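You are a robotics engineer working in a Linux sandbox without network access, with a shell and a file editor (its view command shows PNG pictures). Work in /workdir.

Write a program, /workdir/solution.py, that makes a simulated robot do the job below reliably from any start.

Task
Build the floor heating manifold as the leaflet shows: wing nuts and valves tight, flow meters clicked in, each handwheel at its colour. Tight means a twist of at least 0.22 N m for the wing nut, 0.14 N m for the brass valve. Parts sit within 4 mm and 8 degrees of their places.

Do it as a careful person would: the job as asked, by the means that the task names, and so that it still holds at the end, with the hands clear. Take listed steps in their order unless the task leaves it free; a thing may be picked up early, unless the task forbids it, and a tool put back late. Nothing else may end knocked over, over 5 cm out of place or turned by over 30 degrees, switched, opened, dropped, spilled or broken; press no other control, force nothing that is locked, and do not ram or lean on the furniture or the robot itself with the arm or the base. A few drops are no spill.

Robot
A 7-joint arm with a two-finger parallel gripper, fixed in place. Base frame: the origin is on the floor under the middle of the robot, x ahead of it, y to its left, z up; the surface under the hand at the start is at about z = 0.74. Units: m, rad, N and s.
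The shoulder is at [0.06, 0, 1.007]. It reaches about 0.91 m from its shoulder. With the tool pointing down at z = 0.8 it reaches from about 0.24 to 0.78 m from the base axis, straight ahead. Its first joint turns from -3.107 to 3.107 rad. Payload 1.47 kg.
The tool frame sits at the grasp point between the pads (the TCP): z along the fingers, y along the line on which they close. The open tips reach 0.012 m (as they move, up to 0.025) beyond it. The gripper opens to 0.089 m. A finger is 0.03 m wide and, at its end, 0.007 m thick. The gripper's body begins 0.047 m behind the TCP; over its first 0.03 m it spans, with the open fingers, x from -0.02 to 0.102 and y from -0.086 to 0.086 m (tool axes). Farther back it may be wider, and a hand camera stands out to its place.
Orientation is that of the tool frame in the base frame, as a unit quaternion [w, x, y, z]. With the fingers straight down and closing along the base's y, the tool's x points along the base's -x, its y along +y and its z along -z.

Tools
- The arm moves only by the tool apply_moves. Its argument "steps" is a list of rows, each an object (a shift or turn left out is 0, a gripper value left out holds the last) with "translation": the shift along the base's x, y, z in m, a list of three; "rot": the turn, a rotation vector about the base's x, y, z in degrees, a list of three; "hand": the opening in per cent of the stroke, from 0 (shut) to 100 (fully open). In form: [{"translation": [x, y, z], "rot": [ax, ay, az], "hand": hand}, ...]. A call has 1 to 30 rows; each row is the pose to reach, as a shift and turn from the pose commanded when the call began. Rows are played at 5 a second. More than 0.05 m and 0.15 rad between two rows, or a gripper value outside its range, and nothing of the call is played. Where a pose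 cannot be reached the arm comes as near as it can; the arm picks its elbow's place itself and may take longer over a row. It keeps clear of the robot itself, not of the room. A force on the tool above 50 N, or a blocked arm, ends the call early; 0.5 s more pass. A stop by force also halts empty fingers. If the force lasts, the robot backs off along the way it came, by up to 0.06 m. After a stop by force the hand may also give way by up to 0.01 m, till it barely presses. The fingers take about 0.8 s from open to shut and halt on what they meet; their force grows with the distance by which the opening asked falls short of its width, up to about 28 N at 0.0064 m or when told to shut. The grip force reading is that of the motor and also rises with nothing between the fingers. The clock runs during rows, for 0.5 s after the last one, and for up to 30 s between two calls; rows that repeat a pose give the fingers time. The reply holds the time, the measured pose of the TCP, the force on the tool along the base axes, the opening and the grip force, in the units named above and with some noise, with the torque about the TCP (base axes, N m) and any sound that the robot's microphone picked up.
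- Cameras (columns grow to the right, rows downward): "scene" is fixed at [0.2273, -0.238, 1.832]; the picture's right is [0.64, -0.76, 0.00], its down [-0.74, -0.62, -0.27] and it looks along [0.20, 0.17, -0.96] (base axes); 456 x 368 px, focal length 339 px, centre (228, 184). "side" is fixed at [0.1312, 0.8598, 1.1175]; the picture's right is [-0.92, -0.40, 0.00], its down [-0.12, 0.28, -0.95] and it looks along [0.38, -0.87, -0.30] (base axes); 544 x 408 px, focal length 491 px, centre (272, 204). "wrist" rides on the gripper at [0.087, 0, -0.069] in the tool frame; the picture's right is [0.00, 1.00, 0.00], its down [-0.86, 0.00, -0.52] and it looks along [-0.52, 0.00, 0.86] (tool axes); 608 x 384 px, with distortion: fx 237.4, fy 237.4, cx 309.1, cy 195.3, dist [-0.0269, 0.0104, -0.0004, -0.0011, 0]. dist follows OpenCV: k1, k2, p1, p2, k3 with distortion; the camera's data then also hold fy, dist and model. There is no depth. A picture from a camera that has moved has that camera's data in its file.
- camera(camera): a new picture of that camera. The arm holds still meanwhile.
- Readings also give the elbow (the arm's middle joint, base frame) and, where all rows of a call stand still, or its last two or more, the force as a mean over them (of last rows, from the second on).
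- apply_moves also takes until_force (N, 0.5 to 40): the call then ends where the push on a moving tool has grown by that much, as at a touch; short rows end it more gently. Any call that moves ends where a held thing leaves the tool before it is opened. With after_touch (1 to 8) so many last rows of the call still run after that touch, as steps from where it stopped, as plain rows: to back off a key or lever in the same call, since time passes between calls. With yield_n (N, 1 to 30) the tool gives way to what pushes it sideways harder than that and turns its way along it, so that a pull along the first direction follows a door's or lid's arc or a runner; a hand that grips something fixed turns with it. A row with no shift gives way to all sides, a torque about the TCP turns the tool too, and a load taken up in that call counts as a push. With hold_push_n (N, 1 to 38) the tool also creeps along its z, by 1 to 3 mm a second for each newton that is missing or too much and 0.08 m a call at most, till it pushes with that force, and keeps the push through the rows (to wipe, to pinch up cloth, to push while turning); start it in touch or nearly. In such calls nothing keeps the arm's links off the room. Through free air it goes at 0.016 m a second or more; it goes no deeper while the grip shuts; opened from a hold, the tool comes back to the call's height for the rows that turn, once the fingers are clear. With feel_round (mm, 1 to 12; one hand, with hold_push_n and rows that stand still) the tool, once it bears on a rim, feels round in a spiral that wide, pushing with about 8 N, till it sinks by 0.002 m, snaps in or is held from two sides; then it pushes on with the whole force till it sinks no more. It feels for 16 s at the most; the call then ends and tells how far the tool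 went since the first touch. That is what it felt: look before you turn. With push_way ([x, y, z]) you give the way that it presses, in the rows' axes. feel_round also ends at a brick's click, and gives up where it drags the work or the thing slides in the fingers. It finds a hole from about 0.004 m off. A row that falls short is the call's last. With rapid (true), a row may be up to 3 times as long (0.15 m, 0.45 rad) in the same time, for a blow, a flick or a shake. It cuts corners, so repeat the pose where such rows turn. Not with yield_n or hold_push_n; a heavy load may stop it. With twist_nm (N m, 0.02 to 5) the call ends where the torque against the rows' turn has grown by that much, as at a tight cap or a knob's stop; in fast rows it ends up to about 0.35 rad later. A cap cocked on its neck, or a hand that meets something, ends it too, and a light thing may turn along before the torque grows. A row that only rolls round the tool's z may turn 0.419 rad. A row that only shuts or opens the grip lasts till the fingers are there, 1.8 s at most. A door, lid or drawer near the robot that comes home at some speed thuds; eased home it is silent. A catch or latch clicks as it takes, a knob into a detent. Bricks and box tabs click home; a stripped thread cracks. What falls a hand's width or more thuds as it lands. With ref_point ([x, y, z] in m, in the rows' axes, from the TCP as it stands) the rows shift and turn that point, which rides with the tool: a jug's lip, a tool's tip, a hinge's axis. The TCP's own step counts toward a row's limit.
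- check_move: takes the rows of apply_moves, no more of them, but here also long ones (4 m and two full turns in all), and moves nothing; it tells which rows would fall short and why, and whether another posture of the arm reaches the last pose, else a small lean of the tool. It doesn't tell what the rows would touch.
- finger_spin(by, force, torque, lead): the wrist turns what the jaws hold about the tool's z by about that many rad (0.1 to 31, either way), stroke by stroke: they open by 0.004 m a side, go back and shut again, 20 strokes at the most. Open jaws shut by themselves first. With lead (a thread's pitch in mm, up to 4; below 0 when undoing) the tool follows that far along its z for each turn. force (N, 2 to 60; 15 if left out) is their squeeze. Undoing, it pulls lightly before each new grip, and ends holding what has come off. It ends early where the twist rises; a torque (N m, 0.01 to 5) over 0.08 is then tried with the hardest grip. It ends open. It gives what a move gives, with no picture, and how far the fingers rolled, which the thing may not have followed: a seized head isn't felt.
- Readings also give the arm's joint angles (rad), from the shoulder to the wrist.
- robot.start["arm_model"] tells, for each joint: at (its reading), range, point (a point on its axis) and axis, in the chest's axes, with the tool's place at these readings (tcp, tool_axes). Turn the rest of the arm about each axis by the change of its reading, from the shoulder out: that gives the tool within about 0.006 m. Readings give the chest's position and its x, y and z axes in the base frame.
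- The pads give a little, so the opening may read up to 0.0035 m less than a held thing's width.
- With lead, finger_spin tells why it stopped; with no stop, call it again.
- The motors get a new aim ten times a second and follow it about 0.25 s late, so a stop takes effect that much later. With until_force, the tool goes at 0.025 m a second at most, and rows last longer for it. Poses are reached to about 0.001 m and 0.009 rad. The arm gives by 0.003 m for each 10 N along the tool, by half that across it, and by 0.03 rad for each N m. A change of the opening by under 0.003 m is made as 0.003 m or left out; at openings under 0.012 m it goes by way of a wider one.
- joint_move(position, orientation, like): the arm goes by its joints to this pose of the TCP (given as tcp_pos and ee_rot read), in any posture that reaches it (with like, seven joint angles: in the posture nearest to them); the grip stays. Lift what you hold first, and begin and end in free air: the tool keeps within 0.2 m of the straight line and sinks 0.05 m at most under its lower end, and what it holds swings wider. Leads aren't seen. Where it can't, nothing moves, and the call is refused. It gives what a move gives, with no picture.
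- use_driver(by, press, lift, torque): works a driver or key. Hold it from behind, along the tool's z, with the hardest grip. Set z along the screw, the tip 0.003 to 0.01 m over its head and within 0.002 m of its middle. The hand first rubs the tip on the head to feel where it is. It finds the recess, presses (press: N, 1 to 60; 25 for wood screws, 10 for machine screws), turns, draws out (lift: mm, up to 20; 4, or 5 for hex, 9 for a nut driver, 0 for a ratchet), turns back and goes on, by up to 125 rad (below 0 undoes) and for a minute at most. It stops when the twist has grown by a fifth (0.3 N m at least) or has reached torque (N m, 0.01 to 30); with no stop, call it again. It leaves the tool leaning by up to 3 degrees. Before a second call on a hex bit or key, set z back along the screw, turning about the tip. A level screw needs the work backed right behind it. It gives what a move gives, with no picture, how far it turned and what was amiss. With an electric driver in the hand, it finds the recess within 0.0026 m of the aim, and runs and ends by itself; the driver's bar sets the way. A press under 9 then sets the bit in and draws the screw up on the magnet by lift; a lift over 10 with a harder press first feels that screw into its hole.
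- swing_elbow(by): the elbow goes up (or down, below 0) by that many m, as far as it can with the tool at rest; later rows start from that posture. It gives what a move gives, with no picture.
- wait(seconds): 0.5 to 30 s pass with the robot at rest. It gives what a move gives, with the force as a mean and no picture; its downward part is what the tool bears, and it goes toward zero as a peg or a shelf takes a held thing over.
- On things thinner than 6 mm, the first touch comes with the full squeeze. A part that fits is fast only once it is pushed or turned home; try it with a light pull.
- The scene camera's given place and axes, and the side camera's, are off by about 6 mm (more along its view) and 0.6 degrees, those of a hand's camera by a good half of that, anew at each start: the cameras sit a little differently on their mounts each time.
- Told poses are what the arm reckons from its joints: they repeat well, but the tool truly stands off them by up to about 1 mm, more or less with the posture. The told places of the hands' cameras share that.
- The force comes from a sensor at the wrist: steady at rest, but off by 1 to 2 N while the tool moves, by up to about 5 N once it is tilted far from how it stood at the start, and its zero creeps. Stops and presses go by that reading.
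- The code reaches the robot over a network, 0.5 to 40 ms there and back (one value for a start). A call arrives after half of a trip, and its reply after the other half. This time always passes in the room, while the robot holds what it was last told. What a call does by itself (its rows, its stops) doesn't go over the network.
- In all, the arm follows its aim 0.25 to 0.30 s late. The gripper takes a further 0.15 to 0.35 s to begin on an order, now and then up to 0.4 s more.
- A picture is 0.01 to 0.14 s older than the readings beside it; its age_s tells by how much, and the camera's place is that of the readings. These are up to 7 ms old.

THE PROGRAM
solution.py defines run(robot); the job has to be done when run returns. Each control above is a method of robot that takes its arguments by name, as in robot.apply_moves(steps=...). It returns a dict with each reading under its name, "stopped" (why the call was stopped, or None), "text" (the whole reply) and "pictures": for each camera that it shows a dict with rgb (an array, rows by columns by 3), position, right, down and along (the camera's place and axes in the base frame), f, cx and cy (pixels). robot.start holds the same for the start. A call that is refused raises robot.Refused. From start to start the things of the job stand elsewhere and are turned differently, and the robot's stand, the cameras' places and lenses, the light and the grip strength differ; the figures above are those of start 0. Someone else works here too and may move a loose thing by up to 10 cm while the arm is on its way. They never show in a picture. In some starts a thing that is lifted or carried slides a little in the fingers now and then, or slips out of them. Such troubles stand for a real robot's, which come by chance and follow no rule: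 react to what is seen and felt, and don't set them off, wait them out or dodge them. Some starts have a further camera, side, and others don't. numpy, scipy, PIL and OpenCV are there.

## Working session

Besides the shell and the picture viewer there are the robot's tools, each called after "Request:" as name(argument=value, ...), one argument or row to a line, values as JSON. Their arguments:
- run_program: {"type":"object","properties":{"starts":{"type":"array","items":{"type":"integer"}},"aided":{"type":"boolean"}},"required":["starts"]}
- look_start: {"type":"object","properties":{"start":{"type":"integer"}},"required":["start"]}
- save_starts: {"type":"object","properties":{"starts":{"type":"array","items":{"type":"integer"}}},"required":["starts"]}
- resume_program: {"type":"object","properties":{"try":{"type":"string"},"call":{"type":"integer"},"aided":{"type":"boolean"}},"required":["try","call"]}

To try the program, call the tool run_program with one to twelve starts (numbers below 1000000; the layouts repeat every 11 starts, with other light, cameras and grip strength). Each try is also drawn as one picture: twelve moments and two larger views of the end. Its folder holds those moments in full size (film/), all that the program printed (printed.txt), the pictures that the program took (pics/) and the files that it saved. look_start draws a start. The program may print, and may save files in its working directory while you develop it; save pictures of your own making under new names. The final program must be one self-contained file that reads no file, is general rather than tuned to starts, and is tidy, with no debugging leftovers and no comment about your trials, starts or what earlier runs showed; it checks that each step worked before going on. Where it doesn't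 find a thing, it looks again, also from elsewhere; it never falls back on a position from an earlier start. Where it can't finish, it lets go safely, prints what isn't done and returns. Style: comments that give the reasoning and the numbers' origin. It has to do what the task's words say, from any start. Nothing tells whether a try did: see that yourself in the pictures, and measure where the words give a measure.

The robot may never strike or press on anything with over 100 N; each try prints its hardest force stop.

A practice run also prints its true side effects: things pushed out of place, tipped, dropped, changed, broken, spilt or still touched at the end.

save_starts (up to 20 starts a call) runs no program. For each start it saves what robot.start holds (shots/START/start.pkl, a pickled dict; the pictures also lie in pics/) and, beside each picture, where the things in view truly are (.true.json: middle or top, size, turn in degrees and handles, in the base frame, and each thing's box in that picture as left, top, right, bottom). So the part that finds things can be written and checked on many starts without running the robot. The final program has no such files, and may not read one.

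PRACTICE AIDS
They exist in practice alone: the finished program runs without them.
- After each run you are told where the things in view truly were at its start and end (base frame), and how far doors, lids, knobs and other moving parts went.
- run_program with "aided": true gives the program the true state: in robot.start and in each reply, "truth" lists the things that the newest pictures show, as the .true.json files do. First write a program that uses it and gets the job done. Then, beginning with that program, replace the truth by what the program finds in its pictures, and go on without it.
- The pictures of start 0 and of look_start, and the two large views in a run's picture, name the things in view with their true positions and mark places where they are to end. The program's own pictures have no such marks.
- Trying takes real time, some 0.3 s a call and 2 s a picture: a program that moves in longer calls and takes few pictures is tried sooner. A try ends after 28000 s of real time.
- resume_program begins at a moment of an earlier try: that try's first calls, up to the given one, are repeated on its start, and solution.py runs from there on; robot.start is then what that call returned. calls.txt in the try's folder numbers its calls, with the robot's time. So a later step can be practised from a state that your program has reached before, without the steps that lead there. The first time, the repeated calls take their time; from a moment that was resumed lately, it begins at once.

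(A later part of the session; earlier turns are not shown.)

```bash
cd /workdir && ls && cat mk.sh && wc -l src/*.py && cat src/i_job.py
```

```text
__pycache__
base.py
cal.pkl
cal0.py
cal1.py
dbg.py
dr.py
ed.py
geo.py
lg.py
lg2.sh
ls.py
mk.sh
mont.py
old_plain.py
pics
plan.py
rect.py
rj.py
rs.py
runs
rv.py
rv2.py
shots
sol_plain.py
solution.py
src
src_bak_024
src_bak_028
src_bak_032
src_bak_033
src_bak_036
src_bak_038
src_bak_039
start0
t0.py
t1.py
t10.py
t11.py
t12.out
t12.py
t13.py
t14.py
t15.py
t16.py
t17.py
t18.out
t18.py
t19.out
t19.py
t2.py
t20.py
t21.py
t22.py
t23.out
t23.py
t24.py
t24a.out
t24b.out
t25.py
t26.py
t27.py
t27n.out
t27o.out
t28.py
t3.py
t4.py
t5.py
t6.py
t7.py
t8.py
t9.py
t_collect.py
v
x1.py
x10.py
x11.py
x12.py
x13.py
x14.py
x15.py
x16.py
x17.py
x18.py
x19.py
x2.py
x20.py
x21.py
x22.py
x23.py
x24.py
x25.py
x26.py
x27.py
x28.py
x29.py
x3.py
x30.py
x31.py
x4.py
x5.py
x6.py
x7.py
x8.py
x9.py
z_bed.py
z_debug.py
z_drop.py
z_end.py
z_flip.py
z_q1.py
z_q2.py
z_rack.py
z_res.py
z_res2.py
z_stage.py
#!/bin/bash
cd /workdir; cat src/[a-z]_*.py > sol_plain.py; cat src/[a-z]_*.py "$@" > solution.py
   131 src/a_core.py
   154 src/b_view.py
   190 src/c_shapes.py
   176 src/d_match.py
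   220 src/e_find.py
    98 src/f_arm.py
   315 src/g_bench.py
   273 src/h_plan.py
   356 src/i_job.py
  1913 total


# ---------------------------------------------------------------- the job

# Heights in mm: of each part's origin over the table once it is built in, and how far above that it first touches.
SEATED = {"bar": 51, "strap": 68, "nut": 74, "meter": 70.5, "valve": 70, "wheel": 96}
ENTRY = {"bar": 12, "strap": 14, "nut": 8, "meter": 6.5, "valve": 7, "wheel": 12}
PITCH = {"nut": 1.25, "valve": 1.5}
TIGHT = {"nut": 0.22, "valve": 0.14}
FIRM = 36  # N: push fits take up to 35, and the robot stops at 50
# Where a part is tried next if it does not go in: rings 1.3 mm apart, about the play of the ports and holes.
OFFSETS = [0 * Z] + [turn(Z * (a + 15 * r) * DEG) @ X * 1.3 * r * MM for r in (1, 2) for a in range(0, 360, 60)]


class Job:
    """Builds the manifold in the leaflet's order."""

    def __init__(self, robot):
        self.arm = Arm(robot)
        self.bench = Bench(self.arm)
        self.planner = Planner(self.bench)
        self.taken_from = None  # the held part's pose before it was lifted
        self.in_doubt = False  # something went wrong, and the bench has not been looked at since
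        self.balked = False  # the held part did not meet the table where it should
        self.regripped = False  # the seat in question has been tried before, with another grip

    def build(self):
        bench = self.bench
        bench.take_stock()
        red, blue = [self.install(kind, bench.board @ Pose(p=Y * y * MM))
                     for kind, y in (("red bar", BAR_ROW), ("blue bar", -BAR_ROW))]
        for kind, x in product(("strap", "nut"), STUDS):
            self.install(kind, bench.board @ Pose(p=X * x * MM))
        for kind, bar in ("meter", red), ("valve", blue):
            self.measure(bar)
            parts = [self.install(kind, bar.pose @ Pose(p=X * x * MM), bar) for x in STATIONS]
        for colour, valve in zip(bench.colours, parts):
            self.install(f"{colour} wheel", valve.pose, valve)

    def install(self, kind, place, base=None):
        """Brings a part of this kind to its seat over the place. Whatever goes wrong, it looks again and retries.

        The base is the part that it goes into or onto."""
        bench = self.bench
        seat = Pose(place.R, np.r_[place.p[:2], bench.table + SEATED[family(kind)] * MM])
        patience, self.regripped = 20, False
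        while patience > 0:
            things = []
            try:
                if self.in_doubt:
                    self.let_go()
                    bench.search(kind, self.arm.pose.p)
                    self.in_doubt = False
                things = [t for t in bench.things if t.kind == kind and t.loose]
                self.advance(things, seat, base)
            except (Trouble, self.arm.robot.Refused) as trouble:
                print(f"{kind}: {trouble}; looking again")
                self.in_doubt = True
            for thing in things:
                if not thing.loose:
                    return thing
            patience -= 1 if things else 5  # searching the whole bench in vain is not worth many repeats
        raise Hopeless(f"a {kind} could not be built in")

    def advance(self, things, seat, base):
        """Takes the most convenient of these parts one move nearer to the seat, or clears the way to one of them."""
        bench, planner, crowd = self.bench, self.planner, self.bench.neighbours(things)
        plan = planner.best(things, seat) or planner.pull(things) or planner.shove(things)
        plan = plan or planner.best(crowd, seat) or planner.shove(things, crowd)
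        if plan is None:
            bench.failures += [(thing.middle, np.eye(3)) for thing in things]  # no attitude of the hand is to blame
            bench.forget(things)  # they may have been mismeasured
            raise Trouble("none is in reach")
        if isinstance(plan, Sweep):
            return self.sweep(*plan)
        plan = self.pick(plan, seat)
        if plan and plan.purpose == "build" and plan.thing in things:
            self.fasten(seat, base)
        if bench.held:
            self.put_down(["lay"] if plan.purpose == "lay" else ["stand", "lay"])
            if plan.thing.is_long and plan.purpose == "lay":  # it rolls on into its next rest
                bench.forget([plan.thing])
                bench.search(plan.thing.kind, plan.thing.middle)

    # ------------------------------------------------------------ fetching

    def sweep(self, thing, start, shift, opening):
        """Slides a part over the table, and looks where it has come to rest."""
        arm, bench = self.arm, self.bench
        bench.failures.append((thing.middle, start.R))
        arm.fingers(opening)
        bench.travel(start.back(HOVER))
        arm.reach(start, 0.7 * MM, pace=5 * MM, until_force=6)
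        if opening:
            arm.fingers(0)
        arm.step(shift, pace=5 * MM, until_force=15)
        if opening:
            arm.fingers(opening)
        else:
            arm.step(-0.1 * shift)
        arm.reach(arm.pose.back(HOVER))
        bench.forget([thing])
        bench.search(thing.kind, thing.middle + shift)

    def pick(self, plan, seat):
        """Takes the part up after a last look at it from close by; returns the plan as it then stands, if any."""
        arm, bench, thing = self.arm, self.bench, plan.thing
        tool = thing.pose @ plan.grasp.tool
        bench.failures.append((thing.middle, tool.R))  # struck out again once the part is in the air
        arm.fingers(plan.grasp.opening)
        bench.travel(tool.back(HOVER))
        if not bench.confirm(thing):
            bench.forget([thing])
            raise Trouble("it is not where it was")
        bench.failures.pop()
        plan = self.planner.best([thing], seat)
        if plan is None:
            return None
        tool, grasp, self.taken_from = thing.pose @ plan.grasp.tool, plan.grasp, thing.pose
        bench.failures.append((thing.middle, tool.R))
        if abs(arm.opening - grasp.opening) > 2 * MM:
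            arm.fingers(grasp.opening)
        if norm(turn_vector(tool.R @ arm.pose.R.T)) > 0.3:
            bench.travel(tool.back(HOVER))
        arm.reach(tool.back(30 * MM), 1.2 * MM)
        try:
            arm.reach(tool, 0.8 * MM, pace=5 * MM, until_force=6)
        except Trouble:
            if norm(arm.pose.p - tool.p) > 3 * MM:  # nearer than that, the tips have only met the table
                raise
        arm.fingers(0)
        # The pads centre the part between them; what the hand is off in the other two directions stays.
        off = tool.inv()(arm.pose.p) * [1, 0, 1]
        bench.held, bench.grasp = thing, grasp._replace(tool=grasp.tool @ Pose(p=off))
        if not self.holds() or bench.grasp_is_off() or arm.step(Z * 25 * MM, pace=8 * MM) or not self.holds():
            if arm.opening > 2 * MM:
                arm.step(Z * (tool.p[2] - arm.pose.p[2]), pace=2 * MM, until_force=3)
                self.release(grasp.opening)
            bench.forget([thing])
            raise Trouble("it is not in the fingers as it should be")
        bench.failures.pop()
        return plan

    def holds(self):
        """The opening reads up to 3.5 mm less than the width, and a hexagon may turn from its corners to its flats."""
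        return -5 * MM < self.arm.opening - self.bench.grasp.width < 4 * MM

    def put_down(self, purposes):
        """Sets the held part on the table; it is lowered till it touches."""
        arm, bench, thing = self.arm, self.bench, self.bench.held
        bench.load_has_slid()
        for _ in range(3):
            goal = self.planner.resting_place(purposes) or self.taken_from
            bench.travel((goal @ bench.grasp.tool).shifted(Z * 28 * MM))
            if arm.opening < 2 * MM:
                raise Trouble("it has slipped out")
            if not bench.load_has_slid():
                break
        touched = arm.step(-Z * 40 * MM, pace=2 * MM, until_force=3)
        # A part slides by up to 6 mm in the fingers; a touch much earlier than that is on something else.
        # A strap that comes down on its end turns in the pads without a push worth the name.
        # If it goes the same way on another spot, it is the part that hangs askew, and it is let go all the same.
        early = self.holds() and (arm.pose @ bench.grasp.tool.inv()).p[2] > goal.p[2] + 14 * MM
        self.balked = not self.balked and (early if touched else not thing.is_long)
        if self.balked:
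            bench.failures.append((goal.p, arm.pose.R))
            raise Trouble("the spot is not free")
        # What leans a little settles on its foot.
        thing.pose = arm.pose @ bench.grasp.tool.inv()
        R = turn(Z * heading(goal.R[:, 0])) if thing.upright else goal.R
        drop = (thing.shape.corners @ R[2]).min() - (thing.shape.corners @ goal.R[2]).min()
        self.release(bench.grasp.opening, Pose(R, np.r_[thing.pose.p[:2], goal.p[2] - drop]))

    def release(self, opening, pose=None):
        """Opens the fingers and draws them back along their length. The pose is the one that the part then takes."""
        arm, bench = self.arm, self.bench
        bench.held.pose, bench.held = pose or arm.pose @ bench.grasp.tool.inv(), None
        arm.fingers(opening)
        arm.reach(arm.pose.back(45 * MM).shifted(Z * 5 * MM), pace=12 * MM)

    def let_go(self):
        """Frees the hand after something went wrong; what it still holds is put down, or left where it sticks."""
        arm, bench = self.arm, self.bench
        if bench.held and arm.opening < 2 * MM:
            bench.forget([bench.held])
            bench.held = None
        arm.raise_elbow()
        if not bench.held:
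            arm.step(-arm.pose.R[:, 2] * 30 * MM, pace=10 * MM)
        elif arm.step(Z * 25 * MM, pace=3 * MM, until_force=10):
            self.release(bench.grasp.opening)
        else:
            self.put_down(["stand", "lay"])

    # ------------------------------------------------------------ fastening

    def measure(self, bar):
        """The ports' places follow from the bar's, which has some play in its saddles."""
        views = [view for x in (-0.05, 0.05) for view in
                 self.bench.gaze(bar.pose((x, 0, 0)), [(0, -25, 0.2), (70 * np.sign(x), -10, 0.2)])]
        for size in 1, 0.3:
            fit(bar, views, self.bench.others(bar), size * on_table(2 * MM, 0.01))

    def fasten(self, seat, base):
        """Builds the held part in; if it does not go, it is still in the hand afterwards.

        It may have slid down in the fingers on the way, so its height is felt rather than reckoned.
        If it misses all round the inner ring it has more likely slid aside, so the outer ring waits for a new grip."""
        arm, bench, thing = self.arm, self.bench, self.bench.held
        kind, self.planner.obstacles = family(thing.kind), bench.obstacles()
        goal = self.planner.seat_for(thing, bench.grasp, seat)
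        if goal is None:
            return
        tool, above = goal @ bench.grasp.tool, Z * (ENTRY[kind] + 9) * MM
        bench.travel(tool.shifted(above + Z * 12 * MM))
        if base:
            arm.reach(tool.shifted(above), MM)
            tool = tool.shifted(bench.drift(base, bench.look()))
        offsets, self.regripped = OFFSETS if self.regripped else OFFSETS[:7], True
        for offset in offsets:
            if not self.holds():
                raise Trouble("it is not in the fingers as it should be")
            arm.reach(tool.shifted(offset + above), 0.6 * MM)
            if self.engage(kind, tool.p[2]):
                return self.finish(thing, kind, goal, tool)
            arm.step(Z * ((tool.p + above)[2] - arm.pose.p[2]), pace=3 * MM)
        arm.step(Z * 20 * MM, pace=5 * MM)

    def finish(self, thing, kind, goal, tool):
        """Makes the engaged part fast and lets go of it. It stays loose until it is known to sit right."""
        arm, bench = self.arm, self.bench
        if kind in PITCH:
            self.tighten(kind, tool)
        elif kind == "bar":
            self.bed_in(goal.R[:, 0])
        thing.loose = kind in ("bar", "strap", "wheel")
        yaw = heading((arm.pose @ bench.grasp.tool.inv()).R[:, 0])
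        self.release(bench.grasp.width + 12 * MM, Pose(turn(Z * yaw), goal.p))
        if kind == "wheel":
            self.press_home(thing)
        elif thing.loose:
            if not bench.confirm(thing):
                raise Trouble("it is not to be seen in its place")
            # The task allows 4 mm and 8 degrees; the picture is good to 1 mm and 1 degree.
            thing.loose = norm(thing.pose.p - goal.p) > 3 * MM or norm(turn_vector(thing.pose.R @ goal.R.T)) > 5 * DEG

    def press(self, force, height):
        """Pushes down with this force on what should stop the hand at this height; then takes the load off.

        The arm gives way by 0.55 mm for each newton. At 7 mm a second the stop comes some 4 N late."""
        arm = self.arm
        arm.step(Z * (height - 2 * MM - arm.pose.p[2]), pace=1.4 * MM, until_force=2)
        aim = height - (4 + 0.6 * force) * MM
        stopped, text = arm.step(Z * (aim - arm.pose.p[2]), pace=1.4 * MM, until_force=force), arm.text
        if not stopped:
            arm.step(Z * (arm.pose.p[2] - aim))
        return text

    def engage(self, kind, height):
        """Tries the held part on its seat, where the hand would stand at this height. Tells whether it went in."""
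        if kind in PITCH:
            return self.start_thread()
        if kind == "meter":
            return "snap" in self.press(FIRM, height)
        # The 9 N are a bar's weight and a light push; a wheel is pushed as hard as the pads can be trusted to hold.
        self.press(18 if kind == "wheel" else 9, height)
        return self.arm.pose.p[2] < height + (ENTRY[kind] - 3.5) * MM

    def bed_in(self, along):
        """A bar has 2.5 mm of play each way along its length; farther off, one of its end caps rides on a saddle.

        Drawn to and fro under a light push it drops in. The caps then stop it, and the arm gives way at under 20 N.
        It is left midway between the stops, so that the straps clear the caps as well."""
        arm, aim, ends = self.arm, self.arm.pose.p @ along + 7 * MM, []
        for shift in 7, -14, 14:
            arm.step(along * shift * MM, pace=2 * MM, hold_push_n=4, push_way=[0, 0, -1])
            ends.append(arm.pose.p @ along)
        middle = np.mean(ends[1:])
        arm.step(along * (middle - aim), pace=2 * MM)  # rows start from the aim, which lies beyond the stop
        arm.reach(arm.pose.shifted(along * (middle - arm.pose.p @ along)), 0.7 * MM)

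    def press_home(self, wheel):
        """A wheel can slip in the pads before it is home, so the shut fingertips press on it and feel its height."""
        arm = self.arm
        arm.fingers(0)
        top = Pose(arm.pose.R, wheel.pose(Z * 22 * MM)).back(fingertip(0))
        arm.reach(top.back(14 * MM), MM)
        self.press(FIRM, top.p[2])
        wheel.loose = abs(arm.pose.p[2] - top.p[2]) > 3.5 * MM  # the task allows 4
        arm.reach(top.back(30 * MM))
        if wheel.loose:
            raise Trouble("it does not sit on its valve")

    def start_thread(self):
        """Turns the part under a light push; a thread that has caught then holds against a pull."""
        arm = self.arm
        arm.step(-Z * 17 * MM, pace=MM, until_force=2)
        arm.step(spin=-Z * (2.6 - arm.joints[6]), hold_push_n=4)
        arm.step(Z * 4.5 * MM, pace=1.5 * MM)
        if arm.force[2] < -2.5:
            arm.step(-Z * 2.7 * MM)
            return True
        arm.step(Z * 4 * MM)
        arm.step(spin=Z * (arm.joints[6] + 2.1))
        return False

    def tighten(self, kind, tool):
        """Half turns, after which both the wings and the hexagon lie in the pads as before.

        Once the twist rises, it goes on in small steps to twice what is asked, as the reading includes friction."""
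        arm = self.arm
        for _ in range(20):
            arm.fingers(0.052 if kind == "nut" else 0.036)
            too_high = arm.pose.p[2] - tool.p[2] - (ENTRY[kind] - 1) * MM  # the part had slid down in the fingers
            if too_high > MM:
                arm.step(-Z * too_high, pace=2 * MM, until_force=5)
            arm.step(spin=Z * np.pi)
            arm.fingers(0)
            if arm.opening < self.bench.grasp.width - 5 * MM:
                raise Trouble("it has come off the thread")
            if arm.step(-Z * PITCH[kind] * MM / 2, -Z * np.pi, twist_nm=TIGHT[kind]):
                for _ in range(24):
                    if arm.joints[6] > 2.9:
                        break
                    arm.step(spin=-Z * 2 * DEG)
                    if arm.torque[2] > 2 * TIGHT[kind]:
                        return
        raise Hopeless(f"a {kind} does not get tight")

    # ------------------------------------------------------------ ending

    def stand_clear(self):
        """Puts down what the hand may still hold, and lifts the hand well away from everything."""
        arm, bench = self.arm, self.bench
        for _ in range(3):
            try:
                if bench.held:
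                    self.let_go()
                return arm.reach(bench.raised(arm.pose, 0.25)[0] or arm.pose)
            except (Trouble, self.arm.robot.Refused) as trouble:
                print(f"The hand is not clear yet: {trouble}.")

    def undone(self):
        done = [thing.kind for thing in self.bench.things if not thing.loose]
        return [f"{count - done.count(kind)} x {kind}" for kind, count in PARTS.items()
                if kind != "rack" and done.count(kind) < count]


def run(robot):
    job = Job(robot)
    try:
        job.build()
    except Exception as trouble:  # whatever it is, the hand must not be left holding or touching anything
        print(f"Giving up: {trouble}.")
    job.stand_clear()
    print(f"Not built in: {', '.join(job.undone())}." if job.undone() else "The manifold is complete.")
```

```bash
cd /workdir && cp -r src src_bak_053 && cat src/h_plan.py
```

```text
# ---------------------------------------------------------------- planning grasps

# A pinch: the point between the pads and the direction in which they close, in the part's frame; the width there,
# and how far the fingertips may pass that point (mm); whether the part can be built in by it.
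Pinch = namedtuple("Pinch", "middle closing width depths builds")


def round_about(height, width, depths, builds, angles=range(0, 180, 15)):
    return [Pinch(Z * height, turn(Z * a * DEG) @ X, width, depths, builds) for a in angles]


ANY_DEPTH = (9, 7, 5, 3.5)
PINCHES = {
    # A bar that has rolled is taken by whichever flats, port or corners then face sideways.
    "bar": [Pinch(Z * 7, Y, 34, (10, 7, 4, 1), True), Pinch(Z * -7, Y, 34, (4, 1), False),
            *(Pinch(X * x + Y * 7 + Z * 4.25, Z, 42.5, (7, 4), False) for x in (-25, 25)),
            *(Pinch(X * x - Y * 7 + Z * 4.25, Z, 42.5, (7, 4), False) for x in (-25, 25)),
            Pinch(0 * Z, unit(Y + Z), 46, (5, 3.5), False)],
    # A strap on its edge is taken by its faces, one on its back with the fingertips down on the table.
    "strap": [*(Pinch(Z * 2.5 + Y * y, X, 22, (6,), y == 0) for y in (0, -25, 25, -50, 50)),
              *(Pinch(Z * 2.5 + X * x, Z, 5, (4, 2), False) for x in (-7, 7)),
              *(Pinch(Z * 2.5 + Y * y, X, 22, (0, -1.5), False) for y in (-25, 25))],
    "nut": [Pinch(Z * 5.5, Y, 16, (3.5,), True), Pinch(Z * 15.5, X, 42, (8.2, 5, 4, 3), False),
            Pinch(Z * 10.5, Z, 21, ANY_DEPTH, False)],
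    # Held by its glass, a meter bears with its collar on the fingertips and cannot slip under the push.
    "meter": [*round_about(34, 15.5, (6,), True), *round_about(20.5, 25, ANY_DEPTH, False),
              Pinch(Z * 28.5, Z, 57, ANY_DEPTH, False)],
    "valve": [*round_about(14.5, 23.4, (5, 3.5), True, (30, 90, 150)),
              *round_about(14.5, 27, ANY_DEPTH, False, (0, 60, 120)), Pinch(Z * 19, Z, 38, ANY_DEPTH, False)],
    # Only a pinch near its foot leaves the fingers room to tip over a wheel that stands on its head.
    "wheel": [*round_about(13, 30, ANY_DEPTH, True), *round_about(6, 30, ANY_DEPTH, False, (0, 45, 90, 135)),
              Pinch(Z * 11, Z, 22, ANY_DEPTH, False)],
}
# How far a part may lean when it is let go: a third of the angle at which it would topple from its foot.
LEAN = {"meter": 6, "valve": 9, "nut": 18, "wheel": 15, "strap": 0, "bar": 0}
HOVER = 55 * MM

Grasp = namedtuple("Grasp", "tool width opening")  # the tool's pose in the part's frame
Plan = namedtuple("Plan", "cost thing grasp purpose")  # the purpose is to build, to stand or to lay the part
Sweep = namedtuple("Sweep", "thing start shift opening")  # an opening of 0 pushes the part, any other grips it


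class Planner:
    """Chooses the next part and grasp: into its seat at once, or to a free spot where a better grasp can follow.

    A lying part is taken from the side and stood up; one that is hemmed in or far off is first laid nearer."""

    def __init__(self, bench):
        self.bench, self.kinematics = bench, bench.kinematics
        self.obstacles = None  # the surroundings of the part in question

    def strain(self, tool):
        """What it costs that a pose is near the arm's limits: infinite where it is out of reach."""
        q = self.kinematics.solve(tool)
        if q is None:
            return np.inf
        # Arm swung far round, elbow stretched or folded, forearm twisted, wrist straight or bent back, hand wound up.
        excess = [abs(q[0]) - 1.55, 0.8 - q[3], q[3] - 2.9, abs(q[4]) - 1.8, 0.3 - q[5], abs(q[6]) - 2.7]
        return 4 * np.maximum(0, excess).sum()

    def options(self, thing):
        """Each way to point the fingers at each pinch whose pads would be about level: its cost and its purpose.

        Each further regrasp costs 10, more than any awkwardness."""
        kind, failed = family(thing.kind), self.bench.failed(thing)
        for pinch, sign in product(PINCHES[kind], (1, -1)):
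            y = sign * thing.pose.R @ pinch.closing
            z = unit(y * y[2] - Z + 1e-9 * X)
            level = abs(y[2]) < np.sin((48 if kind == "bar" else 33) * DEG)
            for tilt in np.arange(-50, 51, 5) * DEG if level else ():
                R = turn(y * tilt) @ np.array([np.cross(y, z), y, z]).T
                slant = np.arccos(np.clip(-R[:, 2] @ thing.pose.R[:, 2], -1, 1))
                cost = abs(tilt) + 4 * abs(y[2]) + abs(wrap(heading(-R[:, 0]) - self.bench.inward(thing.middle))) / 8
                cost += norm(pinch.middle[:2]) / 25 + 2 * sum(norm(turn_vector(R @ F.T)) < 0.3 for F in failed)
                if pinch.builds and slant < (50 if kind in ("bar", "strap") else 2.6) * DEG:
                    yield cost, thing, "build", pinch, R
                if len(pinch.depths) > 1 or thing.upright:
                    if slant < 92 * DEG and max(pinch.depths) > 0:
                        yield cost + 10, thing, "stand", pinch, R
                    if not thing.upright:
                        yield cost + 20, thing, "lay", pinch, R

    def best(self, things, seat):
        """The cheapest plan for one of these parts, or None."""
        surroundings, best = {thing: self.bench.obstacles(thing) for thing in things}, None
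        for cost, thing, purpose, pinch, R in sorted(chain(*map(self.options, things)), key=lambda option: option[0]):
            if best and cost > best.cost - 0.3:
                break
            self.obstacles = surroundings[thing]
            grasps = list(islice(self.grasps(thing, pinch, R, purpose), 4))
            if grasps:
                extra, grasp, attitude = min(grasps, key=lambda g: g[0])
                tool = thing.pose @ grasp.tool
                cost += extra + sum(map(self.strain, (tool, tool.back(HOVER), tool.shifted(Z * 25 * MM))))
                if cost < (best.cost if best else np.inf) and self.fits(tool, grasp.width, -MM):
                    goal = self.spot_for(thing, grasp, attitude) if attitude else self.seat_for(thing, grasp, seat)
                    best = Plan(cost, thing, grasp, purpose) if goal else best
        return best

    def grasps(self, thing, pinch, R, purpose):
        """The places of the pinch on the pads, and the openings, with which the hand fits in; the surest first."""
        middle, width, near = thing.pose(pinch.middle * MM), pinch.width * MM, None
        obstacles = self.obstacles.above(self.bench.footing(thing))
        places = [(abs(shift) / 8 + (max(pinch.depths) - depth) / (1 if thing.kind == "nut" else 5), shift, depth)
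                  for shift, depth in product((0,) if purpose == "build" else (0, -3, 3, -6, 6, -9, 9), pinch.depths)]
        for cost, shift, depth in sorted(places):
            tool = Pose(R, middle - R @ (shift * MM, 0, fingertip(width) - depth * MM))
            floor, held = obstacles.height(hand(width), tool), thing.pose.inv() @ tool
            # A lying nut may have rolled or tipped till a wing touches the table: there the tips have to brush it.
            brushes = thing.kind == "nut" and pinch.width == 42 or thing.kind == "strap" and depth <= 0
            if floor < (-0.5 * MM if brushes else 1.2 * MM):
                continue
            lean, attitude = (0, None) if purpose == "build" else self.set_down(thing, held, width, purpose)
            if lean is None:
                continue
            if near is None:
                if self.kinematics.solve(tool) is None:
                    return
                near, itself = obstacles.around(hand(width + 10 * MM), tool, 20 * MM), Obstacles(0, [thing])
            for play in 7 * MM, 4.5 * MM, 3 * MM:
                opened = hand(width + 2 * play)
                gap = min(near.gap(opened, tool, 5 * MM), near.height(opened, tool) + 2 * MM)
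                if gap > (2.5 * MM if play > 3 * MM else 1.2 * MM):
                    gap = min(gap, near.gap(hand(width), tool, 5 * MM),
                              obstacles.gap(opened, tool.back(25 * MM), 5 * MM))
                    if gap > 1.2 * MM and itself.gap(hand(width + 3 * MM), tool, MM) > 0.4 * MM:
                        cost += 5 * lean + max(0, 2 - floor / MM) * (not brushes)
                        cost += 4 * MM / gap + 4 * MM / min(play, 5 * MM) - 1.6  # 0 with 5 mm of both
                        yield cost, Grasp(held, width, width + 2 * play), attitude
                    break

    def set_down(self, thing, held, width, purpose):
        """The part's lean and its attitude on the table, such that the hand stays above the table; or None."""
        if purpose == "lay" and family(thing.kind) == "bar":
            # It is rolled toward upright as far as the hand can lean; 35 degrees take it over to its next rest.
            # Beyond 105 degrees it would have to climb over its outlets, so it goes the other way round.
            roll = wrap(np.arctan2(*thing.pose.R[2, 1:]) + 75 * DEG) - 75 * DEG
            choices = [(left, lying(np.sign(roll) * left / DEG)) for left in np.arange(0, abs(roll) - 35 * DEG, 0.1)]
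        elif purpose == "lay" and thing.kind == "strap":
            # From its edge it is tipped past the 45 degrees at which it falls flat; from its back, end over end.
            up = thing.pose.R[2]
            pivots, most = ([X, -X], 70 * DEG) if up[2] < -0.7 else ([unit(np.cross(up, Z) + 1e-9 * X)], 43 * DEG)
            choices = [(left, turn(pivot * left)) for left in np.arange(0, most, 0.05) for pivot in pivots]
        elif purpose == "lay":
            axis, closing = thing.pose.R[:, 2], (thing.pose @ held).R[:, 1]
            pivots = [unit(np.cross(Z, axis))] if abs(axis[2]) < 0.95 else [closing, -closing]  # it may be upside down
            polar = np.arccos(np.clip(axis[2], -1, 1))
            choices = [(0, turn(pivot * (np.arccos(rest[2, 2]) - polar)) @ thing.pose.R) for pivot in pivots
                       for rest, _ in RESTS[family(thing.kind)] if rest[2, 2] < 0.9 and not thing.upright]
        else:
            pivot = unit(np.cross(Z, held.R[:, 2]) + 1e-9 * X)
            choices = ((lean, turn(pivot * lean)) for lean in np.arange(0, LEAN[family(thing.kind)] + 1, 3) * DEG)
        least = -2 * MM if (purpose, thing.kind) == ("lay", "nut") else 1.2 * MM  # a lying nut can drop that little
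        for lean, R in choices:
            attitude = Pose(R, -Z * (thing.shape.corners @ R[2]).min())
            if all(Obstacles(0).height(hand(width + play), attitude @ held) > least for play in (0, 12 * MM)):
                return lean, attitude
        return None, None

    def fits(self, tool, opening, margin):
        """Whether arm and hand can stand at this pose."""
        joints = self.kinematics.solve(tool)
        return (joints is not None and self.obstacles.arm_gap(self.kinematics.forward(joints)[1]) > 15 * MM
                and self.obstacles.gap(hand(opening), tool) > margin)

    def seat_for(self, thing, grasp, seat):
        """The seat, turned as the part's symmetry allows. What is to be screwed starts with the wrist wound back."""
        kind = family(thing.kind)
        goals = [seat.turned(Z * a * DEG) for a in range(0, 360, {"bar": 360, "strap": 180}.get(kind, 20))]
        wanted = self.bench.inward(seat.p) + (120 * DEG if kind in ("nut", "valve") else 0)
        for goal in sorted(goals, key=lambda g: abs(wrap(heading(-(g @ grasp.tool).R[:, 0]) - wanted))):
            tool = goal @ grasp.tool
            strain = self.strain(tool) + self.strain(tool.shifted(Z * HOVER))
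            if strain < 2.5 and self.fits(tool, grasp.width + 8 * MM, 0.5 * MM):
                return goal
        return None

    def spot_for(self, thing, grasp, attitude):
        """A pose on the bare table: at an easy reach, with room round it, and not where it could roll off the edge."""
        bench, shoulder, spots = self.bench, self.kinematics.points[0], self.bench.places
        taken = np.vstack([self.obstacles.points[::5]] + [place for place, _ in bench.failures])
        free = cKDTree(taken[:, :2]).query(spots[:, :2])[0] - thing.shape.radius
        least = -0.6 * thing.shape.radius if thing.is_long else 15 * MM  # a long thing needs less than its circle
        reach, swing = bench.range_of(spots), np.abs(heading((spots - shoulder).T))
        # A part that tips over or falls rolls for up to 0.18 m, and the margins start 0.05 m within the edge.
        worth = np.minimum(free, 0.06) + 0.8 * np.minimum(bench.margins, 0.07 if thing.is_long else 0.13)
        worth -= 0.3 * np.abs(reach - 0.53) + 0.08 * np.maximum(0, swing - 1.1)
        chosen = []
        for k in np.argsort(-worth):
            if len(chosen) < 12 and free[k] > least and all(norm(spots[k] - spot) > 45 * MM for spot in chosen):
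                chosen.append(spots[k])
        # The yaw is that of the camera, for a lying part in the grasp that is to stand it up.
        # With the camera looking across the arm, the wrist stays high even where the hand lies low.
        lies = attitude.R[2, 2] < 0.5 and not thing.is_long
        camera = attitude.R[:, 2] if lies else (attitude @ grasp.tool).R[:, 0]
        yaws = np.array([90, -90, 60, -60, 120, -120, 30, -30, 0]) * DEG
        for most, spot, yaw in chain(product((0.05, 0.7), chosen, yaws[:6]), product([0.7], chosen, yaws[6:])):
            goal = Pose(turn(Z * (bench.inward(spot) + yaw - heading(-camera))), spot) @ attitude
            tools = [goal @ grasp.tool, (goal @ grasp.tool).back(HOVER).shifted(Z * 0.03)]
            tools += [Pose(tool_axes(bench.inward(spot) + yaw, 20 * DEG), spot + Z * 25 * MM)] * int(lies)
            if (self.obstacles.gap(thing.shape, goal) > 12 * MM
                    and all(self.strain(tool) < most and self.fits(tool, grasp.opening, 10 * MM) for tool in tools)
                    and (thing is not bench.held or bench.way(tools[0].shifted(Z * 28 * MM)))):
                return goal
        return None

    def resting_place(self, purposes):
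        """Where and how the held part can be put down, by the first of these purposes that its grasp allows."""
        bench, thing = self.bench, self.bench.held
        self.obstacles = bench.obstacles()
        attitudes = [self.set_down(thing, bench.grasp.tool, bench.grasp.width, purpose)[1] for purpose in purposes]
        R = bench.arm.pose.R @ bench.grasp.tool.R.T
        as_it_is = Pose(R, -Z * (thing.shape.corners @ R[2]).min())
        for attitude in filter(None, attitudes + [as_it_is]):
            goal = self.spot_for(thing, bench.grasp, attitude)
            if goal:
                return goal
        return None

    def pull(self, things):
        """A bar whose middle is too far off is gripped near its end and drawn in over the table; or None.

        Its ports are 50 mm apart, so the pinches of its middle fit 100 mm farther on as well."""
        for bar in (t for t in things if family(t.kind) == "bar" and self.bench.range_of(t.middle) > 0.7):
            self.obstacles, inward = self.bench.obstacles(bar), turn(Z * self.bench.inward(bar.middle)) @ X
            along = np.sign(bar.length @ inward) * bar.length * [1, 1, 0]
            end = Thing(bar.kind, bar.pose.shifted(along * 100 * MM))
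            shifts = [way * d * MM for d in (90, 60, 30) for way in (along, unit(along + inward), inward)]
            shifts = [s for s in shifts if all(self.obstacles.gap(bar.shape, bar.pose.shifted(k * s)) > 0
                                               for k in (0.25, 0.5, 0.75, 1))]
            for *_, pinch, R in sorted(self.options(end), key=lambda option: option[0]):
                for (_, grasp, _), shift in product(islice(self.grasps(end, pinch, R, "build"), 1), shifts):
                    tool = end.pose @ grasp.tool
                    tools = tool, tool.back(HOVER), tool.shifted(shift / 2), tool.shifted(shift)
                    if all(self.strain(t) < 1 and self.fits(t, grasp.opening, MM) for t in tools):
                        return Sweep(bar, tool, shift, grasp.opening)
        return None

    def shove(self, things, crowd=()):
        """Where no grasp fits: a sweep of the shut fingers that brings one of these parts out, or None.

        The tips sweep just over the table, or over the board or the rack where the part lies against one of them.
        The crowd are loose parts that may be pushed along."""
        options, standing = [], [t for t in self.bench.things if t not in crowd]
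        surroundings = {t: Obstacles(self.bench.table, [o for o in standing if o is not t]) for t in things}
        for thing, angle in product(things, np.arange(0, 360, 15) * DEG):
            obstacles, way = surroundings[thing], turn(Z * angle) @ X
            rooms = [obstacles.gap(thing.shape, thing.pose.shifted(way * d * MM), 25 * MM) for d in (0, 10, 25, 40)]
            stays_on_table = norm((self.bench.places - thing.middle - way * 0.04)[:, :2], axis=1).min() < 25 * MM
            # Beyond 0.8 m from the shoulder only a steeply tilted hand gets down to the table.
            before, after = self.bench.range_of(np.array([thing.middle, thing.middle + way * 0.04]))
            if min(rooms) > min(rooms[0], 0) - 1.5 * MM and stays_on_table and after < max(0.8, before):
                nearer = np.cos(angle - self.bench.inward(thing.middle))
                options.append((rooms[-1] + rooms[1] + 5 * MM * nearer, thing, way))
        for _, thing, way in sorted(options, key=lambda option: -option[0]):
            self.obstacles, itself, pushed = surroundings[thing], Obstacles(0, [thing]), Obstacles(0, [thing, *crowd])
            outward = turn(Z * self.bench.inward(thing.middle)) @ Y
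            for height, tilt, side in product((2, 13.5, 17.5), (0, 12, 24, 36), (90, -90)):
                R = turn(outward * tilt * DEG) @ tool_axes(heading(way) + side * DEG)
                through = Pose(R, thing.middle).back(fingertip(0))
                through = through.shifted(Z * (height * MM - self.obstacles.height(hand(0), through)))
                run_ups = (through.shifted(-way * d * MM) for d in range(10, 200, 2))
                start = next((tool for tool in run_ups if pushed.gap(hand(0), tool) > 3 * MM), None)
                if start is None or itself.gap(hand(0), start.shifted(way * 25 * MM)) > 0 and crowd:
                    continue
                tools = [start.back(HOVER), start.back(15 * MM)]
                tools += [start.shifted(way * d * MM) for d in (0, 15, 30, 45)]
                if (itself.gap(hand(0), through) < -2.5 * MM and all(self.fits(tool, 0, 1.5 * MM) for tool in tools)
                        and all(norm(turn_vector(R @ F.T)) > 0.3 for F in self.bench.failed(thing))):
                    return Sweep(thing, start, way * 45 * MM, 0)
        return None
```

```bash
cd /workdir && cat src/g_bench.py
```

```text
# ---------------------------------------------------------------- the bench

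# The hand camera in the tool's frame, as the robot's data give it; it looks straight down at a tilt of -31 degrees.
CAMERA = Pose(np.array([[0, 1, 0], [-0.856, 0, -0.517], [-0.517, 0, 0.856]]).T, (0.087, 0, -0.069))
PARTS = {"rack": 1, "red bar": 1, "blue bar": 1, "strap": 2, **{f"{name} wheel": 1 for name in WHEEL_COLOURS},
         "meter": 4, "valve": 4, "nut": 2}
# The least score that counts as a find: plain bright shapes match better than glass and gleaming metal do.
LEAST = {"rack": 0.8, "bar": 0.58, "strap": 0.8, "wheel": 0.72, "meter": 0.52, "valve": 0.46, "nut": 0.55}
# A part that has fallen may lie on the bars, 68 mm up; a bar also in or on the saddles, a strap with its lips
# hanging down. A nut up there could not be told from the steel under it.
PERCHES = {"bar": (32, 45, 68), "strap": (59, 68), "nut": ()}
# From 0.36 m up the camera sees 0.9 x 0.4 m, so these places round the board cover the bench with a wide overlap.
SURVEY = [(-0.33, 0, 0), (0, -0.12, 0), (0.3, -0.12, 0), (0.36, 0.05, 0), (0.15, 0.12, 0)]


class Bench:
    """What stands on the table, as the hand camera has seen it, and safe ways through it."""

    def __init__(self, arm):
        self.arm, self.kinematics = arm, arm.kinematics
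        self.table, self.mount, self.table_colour = 0.74, Pose(), None
        self.board, self.colours = None, None  # its pose, and the colour that the label at each station calls for
        self.places, self.margins = None, None  # spots on the table, and how far each is from its edge
        self.things, self.held, self.grasp = [], None, None
        self.failures = []  # where a part was and how the hand stood in each try that went wrong

    def others(self, thing):
        return [t for t in self.things if t is not thing]

    def neighbours(self, things):
        """The other loose parts within a hand's width of these."""
        return [t for t in self.things if t.loose and t.kind != "rack" and t not in things
                and any(norm(t.middle - other.middle) < t.shape.radius + 60 * MM for other in things)]

    def obstacles(self, but=None):
        return Obstacles(self.table, self.others(but or self.held))

    def footing(self, thing):
        """The height of what a part lies on: the table, or the top of the board or the rack."""
        top = self.table + support(thing.middle, self.things)
        return top if thing.pose(thing.shape.corners)[:, 2].min() > top - 3 * MM else self.table

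    def inward(self, point):
        return heading(self.kinematics.points[0] - point)

    def range_of(self, points):
        return norm((points - self.kinematics.points[0])[..., :2], axis=-1)

    # ------------------------------------------------------------ moving

    def room(self, obstacles, joints):
        """The clearance of arm, hand and load from the things, and the height of hand and load over the table."""
        tool, points, _ = self.kinematics.forward(joints)
        solids = [(hand(self.arm.opening), tool)]
        if self.held:
            solids.append((self.held.shape, tool @ self.grasp.tool.inv()))
        return (min(obstacles.arm_gap(points), *(obstacles.gap(*solid) for solid in solids)),
                min(obstacles.height(*solid) for solid in solids))

    def raised(self, pose, height):
        """The pose lifted to this height, and drawn in if it is out of reach there; with its joint angles."""
        postures = [self.arm.joints, None] if pose is self.arm.pose else [None]
        if pose is self.arm.pose and pose.p[2] > self.table + height:
            return pose, self.arm.joints
        inward = turn(Z * self.inward(pose.p)) @ X
        for draw, posture in product(range(0, 200, 25), postures):
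            lifted = pose.shifted(Z * max(0, self.table + height - pose.p[2]) + inward * draw * MM)
            joints = self.kinematics.solve(lifted, posture)
            if joints is not None:
                return lifted, joints
        return None, None

    def way(self, target):
        """The lowest way up and over to the pose that clears everything: where it leaves, and its joint angles.

        75 mm over the table also clears loose parts that have been moved since they were seen."""
        obstacles = self.obstacles()
        for height in 0.11, 0.14, 0.17, 0.2, 0.24, 0.29, 0.35:
            (leave, first), (arrive, last) = self.raised(self.arm.pose, height), self.raised(target, height)
            if leave and arrive:
                path = np.linspace(first, last, 3 + 2 * int(np.abs(last - first).max() / 0.2))
                if all(gap > 22 * MM and over > 75 * MM for gap, over in (self.room(obstacles, q) for q in path)):
                    return leave, path
        return None

    def travel(self, target):
        way = self.way(target)
        if way is None:
            raise Trouble("there is no clear way")
        self.arm.reach(way[0])
        self.arm.swing(way[1])
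        self.arm.reach(target, pace=15 * MM)

    # ------------------------------------------------------------ looking

    def look(self):
        picture = self.arm.robot.camera(camera="wrist")["pictures"]["wrist"]
        view = View(picture, self.mount, self.arm.pose, self.arm.opening)
        if self.held:
            self.held.pose = self.arm.pose @ self.grasp.tool.inv()
        return view if self.table_colour is None else read_picture(view, self.table_colour)

    def gaze(self, point, sides, count=None):
        """Views of the point from the first count of these sides that the arm can take.

        A side is the camera's azimuth (0: looking at the robot), the hand's tilt and the distance."""
        views, obstacles = [], self.obstacles()
        for azimuth, tilt, distance in sides:
            R = tool_axes(self.inward(point) + azimuth * DEG, tilt * DEG)
            pose = Pose(R, point - R @ CAMERA(Z * distance))
            joints = self.kinematics.solve(pose)
            if len(views) != count and joints is not None and min(self.room(obstacles, joints)) > 25 * MM:
                try:
                    self.travel(pose)
                    views.append(self.look())
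                except Trouble:
                    pass
        return views

    def survey(self, azimuth=0):
        sides = [(azimuth, -31, 0.36), (azimuth, -20, 0.33), (0, -31, 0.36), (180 - 30, 0, 0.36)]
        return [view for place in SURVEY for view in self.gaze(self.board(place), sides, 1)]

    def find_board(self):
        wrist, scene = (View(self.arm.robot.start["pictures"][camera], Pose()) for camera in ("wrist", "scene"))
        board = spot_board(wrist, self.table) or spot_board(scene, self.table)
        for distance, azimuth in product((0.5, 0.65), (40, 0, 80, -40, -80)):
            if board is None:
                # From 0.45 m the fingers stay above the leaflet, wherever that stands.
                for view in self.gaze(turn(Z * azimuth * DEG) @ X * distance + Z * self.table, [(0, -20, 0.45)]):
                    board = spot_board(view, self.table)
        if board is None:
            raise Hopeless("the board is not in sight")
        return board

    def measure_board(self):
        """Measures the board and the camera's mount. Returns the close views of the board and those of the bench."""
        sides = [(0, -31, 0.3), (0, 0, 0.24), (-70, -5, 0.22), (-135, -20, 0.26), (70, -5, 0.22), (135, -20, 0.26)]
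        for aside in 0, 25, -25:
            close = self.gaze(self.board((0, -0.02, BOARD_TOP * MM)), np.add(sides, (aside, 0, 0)))
            wide = self.survey(aside)
            fitted = min(len(close), len(wide)) > 2 and calibrate(close + wide[1::3], self.board)
            if fitted:
                self.board, self.mount = fitted
                return close, wide
        raise Hopeless("the board cannot be measured")

    def take_stock(self):
        """Finds and measures the board, reads its colour labels and finds all parts."""
        self.board = self.find_board()
        for view in self.gaze(self.board.p, [(0, -31, 0.36)]):
            self.board = spot_board(view, self.table) or self.board
        # Until the leaflet has been seen, the hand keeps out of the whole space behind the board.
        self.things = [Thing("board", self.board, False)]
        self.things += [Thing("leaflet", self.board @ Pose(p=(x, 0.19, 0)), False) for x in (-0.2, 0.2)]
        close, wide = self.measure_board()
        self.table, self.things[0].pose = self.board.p[2], self.board
        beside = self.board(np.array(list(product(np.r_[-500:-190:10, 190:500:10], range(-150, 150, 10), [0]))) * MM)
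        colours = []
        for view in wide:
            view.camera = view.told @ self.mount
            colours.append(view.sample(log_colour(view.rgb), beside[None])[0][view.shows(beside)])
        self.table_colour = np.median(np.vstack(colours), 0)[:2]
        for view in close + wide:
            read_picture(view, self.table_colour)
        self.colours = self.read_labels(close)
        self.things[1:] = Search(wide, self.board, self.things[:1]).leaflet() or self.things[1:]
        self.update(wide)
        if self.missing():
            self.update(wide + self.survey(60))
        self.places, self.margins = Search(wide, self.board, self.things).table_top()

    def read_labels(self, views):
        """The colour of the label before each station."""
        patches = np.array([[(x + d, y, BOARD_TOP) for d in range(-16, 17, 2)] for x, y, *_ in LABELS[2:]]) * MM
        likeness = {name: sum(view.sample(view.looks[colour], self.board(patches)).mean(1) for view in views)
                    for name, colour in WHEEL_COLOURS.items()}
        return max(permutations(likeness), key=lambda names: sum(likeness[name][i] for i, name in enumerate(names)))

    def missing(self):
        counts = {kind: count - sum(t.kind == kind for t in self.things) for kind, count in PARTS.items()}
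        return {kind: count for kind, count in counts.items() if count}

    def forget(self, things):
        self.things[:] = [t for t in self.things if t not in things]

    def update(self, views):
        """Forgets the loose things that these views do not show in their places, and finds those that are missing."""
        search = Search(views, self.board, self.things)
        for thing in [t for t in self.things if t.loose]:
            solid = [t for t in self.others(thing) if t.kind != "rack" or not search.in_rack(thing)]
            score, seen = self.locate(thing, search.best_views(thing), solid, on_table(1.5 * MM, 0.03))
            if seen > 0.7 and score < 0.6 * LEAST[family(thing.kind)]:
                self.forget([thing])
        for kind, count in self.missing().items():
            found = search.find(kind, count, LEAST[family(kind)])
            self.things += sorted(found, key=lambda t: 0.05 * len(self.failed(t)) - t.merit)[:count]

    def find_perched(self, kind, views):
        """Looks for a part that has fallen on top of what is built. Its steel and brass mislead, so this comes last."""
        found, built = [], self.obstacles()
        for level in PERCHES.get(family(kind), (68,)):
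            found += Search(views, self.board, self.things, level * MM).find(kind, 1, LEAST[family(kind)])
        found = [t for t in found if built.gap(t.shape, t.pose) < 4 * MM and not self.failed(t)]
        self.things += sorted(found, key=lambda t: -t.score)[:1]

    def find_tumbled(self, kind, views, visited):
        """Looks from close by at three more of the likeliest spots for a small part that has come to rest askew."""
        search, enough = Search(views, self.board, self.things), len(visited) + 3
        for pose in chain(*zip(*(search.guesses(kind, rest, period, 14) for rest, period in RESTS[family(kind)]))):
            spot = pose(SHAPES[kind].middle)
            if not search.is_off_table(spot) and all(norm(spot - other) > 25 * MM for other in visited):
                visited.append(spot)
                close = self.gaze(spot, [(azimuth, -10, 0.2) for azimuth in (0, 80, -80, 150, -150, 40, -40)], 3)
                found = Search(close, self.board, self.things).tumbled(kind, spot) if len(close) > 1 else []
                self.things += [t for t in found if t.score > LEAST[family(kind)]]
                if kind not in self.missing() or len(visited) == enough:
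                    return

    def failed(self, thing):
        """The hand's attitudes in the tries that went wrong at this thing's place."""
        return [R for place, R in self.failures if norm(place - thing.middle) < 15 * MM]

    def search(self, kind, near):
        """Looks for a part: round the place where it was last, then over the whole bench, then from other sides."""
        sides = [(0, -31, 0.3), (70, -10, 0.28), (-70, -10, 0.28), (150, 0, 0.3), (-150, 0, 0.3), (150, 15, 0.36),
                 (-150, 15, 0.36), (160, 25, 0.4)]
        self.arm.fingers(STROKE)
        views, visited = self.gaze(np.r_[near[:2], self.table], sides, 3), []
        for azimuth in None, 0, 60, -60:
            if azimuth is not None:
                views += self.survey(azimuth)
            self.update(views)
            if azimuth != -60:  # a poor match that has already let the hand down must not cut the search short
                self.forget([t for t in self.things if t.kind == kind and t.loose
                             and t.score < LEAST[family(kind)] + 0.06 * len(self.failed(t))])
            if azimuth is not None and kind in self.missing() and not SHAPES[kind].is_long:
                self.find_tumbled(kind, views, visited)
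            if azimuth is not None and kind in self.missing():
                self.find_perched(kind, views)
            if kind not in self.missing():
                return

    def locate(self, thing, views, others, freedom):
        """Measures a part near its known place. Strap and bars match fairly well even when moved along their length."""
        if thing.is_long:
            fit(thing, views, others, freedom)
            scan(thing, views, others, thing.length, 0.1)
        fit(thing, views, others, freedom, tries=90)
        return fit(thing, views, others, 0.4 * freedom, tries=90)

    def confirm(self, thing):
        """Measures a part from where the hand stands. Tells whether it is there."""
        view, others = self.look(), [t for t in self.others(thing) if t.kind != "rack"]
        angle = min(0.15, 3 * MM / thing.shape.radius)
        if thing.upright:
            angle = {"valve": 0.3, "meter": 0, "wheel": 0}.get(family(thing.kind), angle)
        freedom, rolls = on_table(3 * MM, angle), thing.kind == "nut" and abs(thing.pose.R[2, 2]) < 0.6
        if rolls:
            freedom = np.vstack([freedom, np.r_[0.2 * thing.pose.R[:, 2], 0, 0, 0]])
        score, seen = self.locate(thing, [view], others, freedom)
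        if rolls:
            axis = thing.pose.R[:, 2]
            wings = unit(np.cross(Z, axis))
            thing.pose = Pose(np.array([wings, np.cross(axis, wings), axis]).T, thing.pose.p)
        # From afar, some level parts pass for lying the other way up or round; from here that can be told.
        kind = family(thing.kind) if abs(thing.pose.R[2, 2]) > 0.95 else None
        if (kind in ("wheel", "bar") and is_bottom_up(thing, view) == thing.upright
                or kind == "strap" and self.locate(Thing(kind, thing.overturned), [view], others, freedom)[0] > score):
            thing.pose = thing.overturned
            score, seen = self.locate(thing, [view], others, freedom)
        if kind == "bar" and is_end_for_end(thing, view):
            thing.pose = thing.pose.turned(thing.pose.R[:, 2] * np.pi)
            score, seen = self.locate(thing, [view], others, freedom)
        # The fingers shade the part, so it scores less than in the open; bare table scores about 0.
        return score > 0.7 * LEAST[family(thing.kind)] * min(1, seen / 0.6)

    def hold_as(self, seen):
        self.held.pose, self.grasp = seen.pose, self.grasp._replace(tool=seen.pose.inv() @ self.arm.pose)
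        return True

    def grasp_is_off(self):
        """Whether the part was moved along the pads between the last look and the grip; the grasp is then set right.

        Steel beside a half hidden part can fool this, so it is not asked again where an earlier try has failed."""
        if len(self.failed(self.held)) > 1:
            return False
        view, held, way = self.look(), self.held, unit(np.cross(self.arm.pose.R[:, 1], Z))
        seen, others = Thing(held.kind, held.pose), [t for t in self.others(held) if t.kind != "rack"]
        gain = scan(seen, [view], others, way, np.ptp(held.pose(held.shape.corners) @ way) / 2 + 12 * MM)
        return gain > 0.12 and norm(seen.middle - held.middle) > 9 * MM and self.hold_as(seen)

    def load_has_slid(self):
        """Whether the held part has clearly slid or turned between the pads; the grasp is then set right.

        A part that has not moved is matched to 2 mm across the line of sight and to 5 degrees, and gains little.
        Strap and bars are too featureless along their length for this, and are never turned over anyway."""
        if self.held.is_long:
            return False
        view, held, axis = self.look(), self.held, self.arm.pose.R[:, 1]
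        seen, ray = Thing(held.kind, held.pose), unit(held.middle - view.camera.p)
        freedom = np.array([np.r_[0, 0, 0, np.cross(axis, ray) * 2 * MM], np.r_[0, 0, 0, ray * MM],
                            np.r_[axis * min(0.08, 5 * MM / held.shape.radius), 0, 0, 0]])
        before, _, after = (fit(seen, [view], [], size * freedom, tries=90)[0] for size in (0, 1.5, 0.4))
        slide, tilt = norm(np.cross(seen.middle - held.middle, ray)), norm(turn_vector(seen.pose.R @ held.pose.R.T))
        return after > before + 0.16 and (slide > 2 * MM or tilt > 5 * DEG) and self.hold_as(seen)

    def drift(self, thing, view):
        """How far a fixed thing seems to have moved, which is what the arm's reckoning is off in this posture."""
        seen = Thing(thing.kind, thing.pose)
        for size in 1, 0.4:
            score, share = fit(seen, [view], self.others(thing), size * on_table(1.2 * MM, 0), tries=90)
        return (seen.pose.p - thing.pose.p) * (score > 0.6 and share > 0.4)
```

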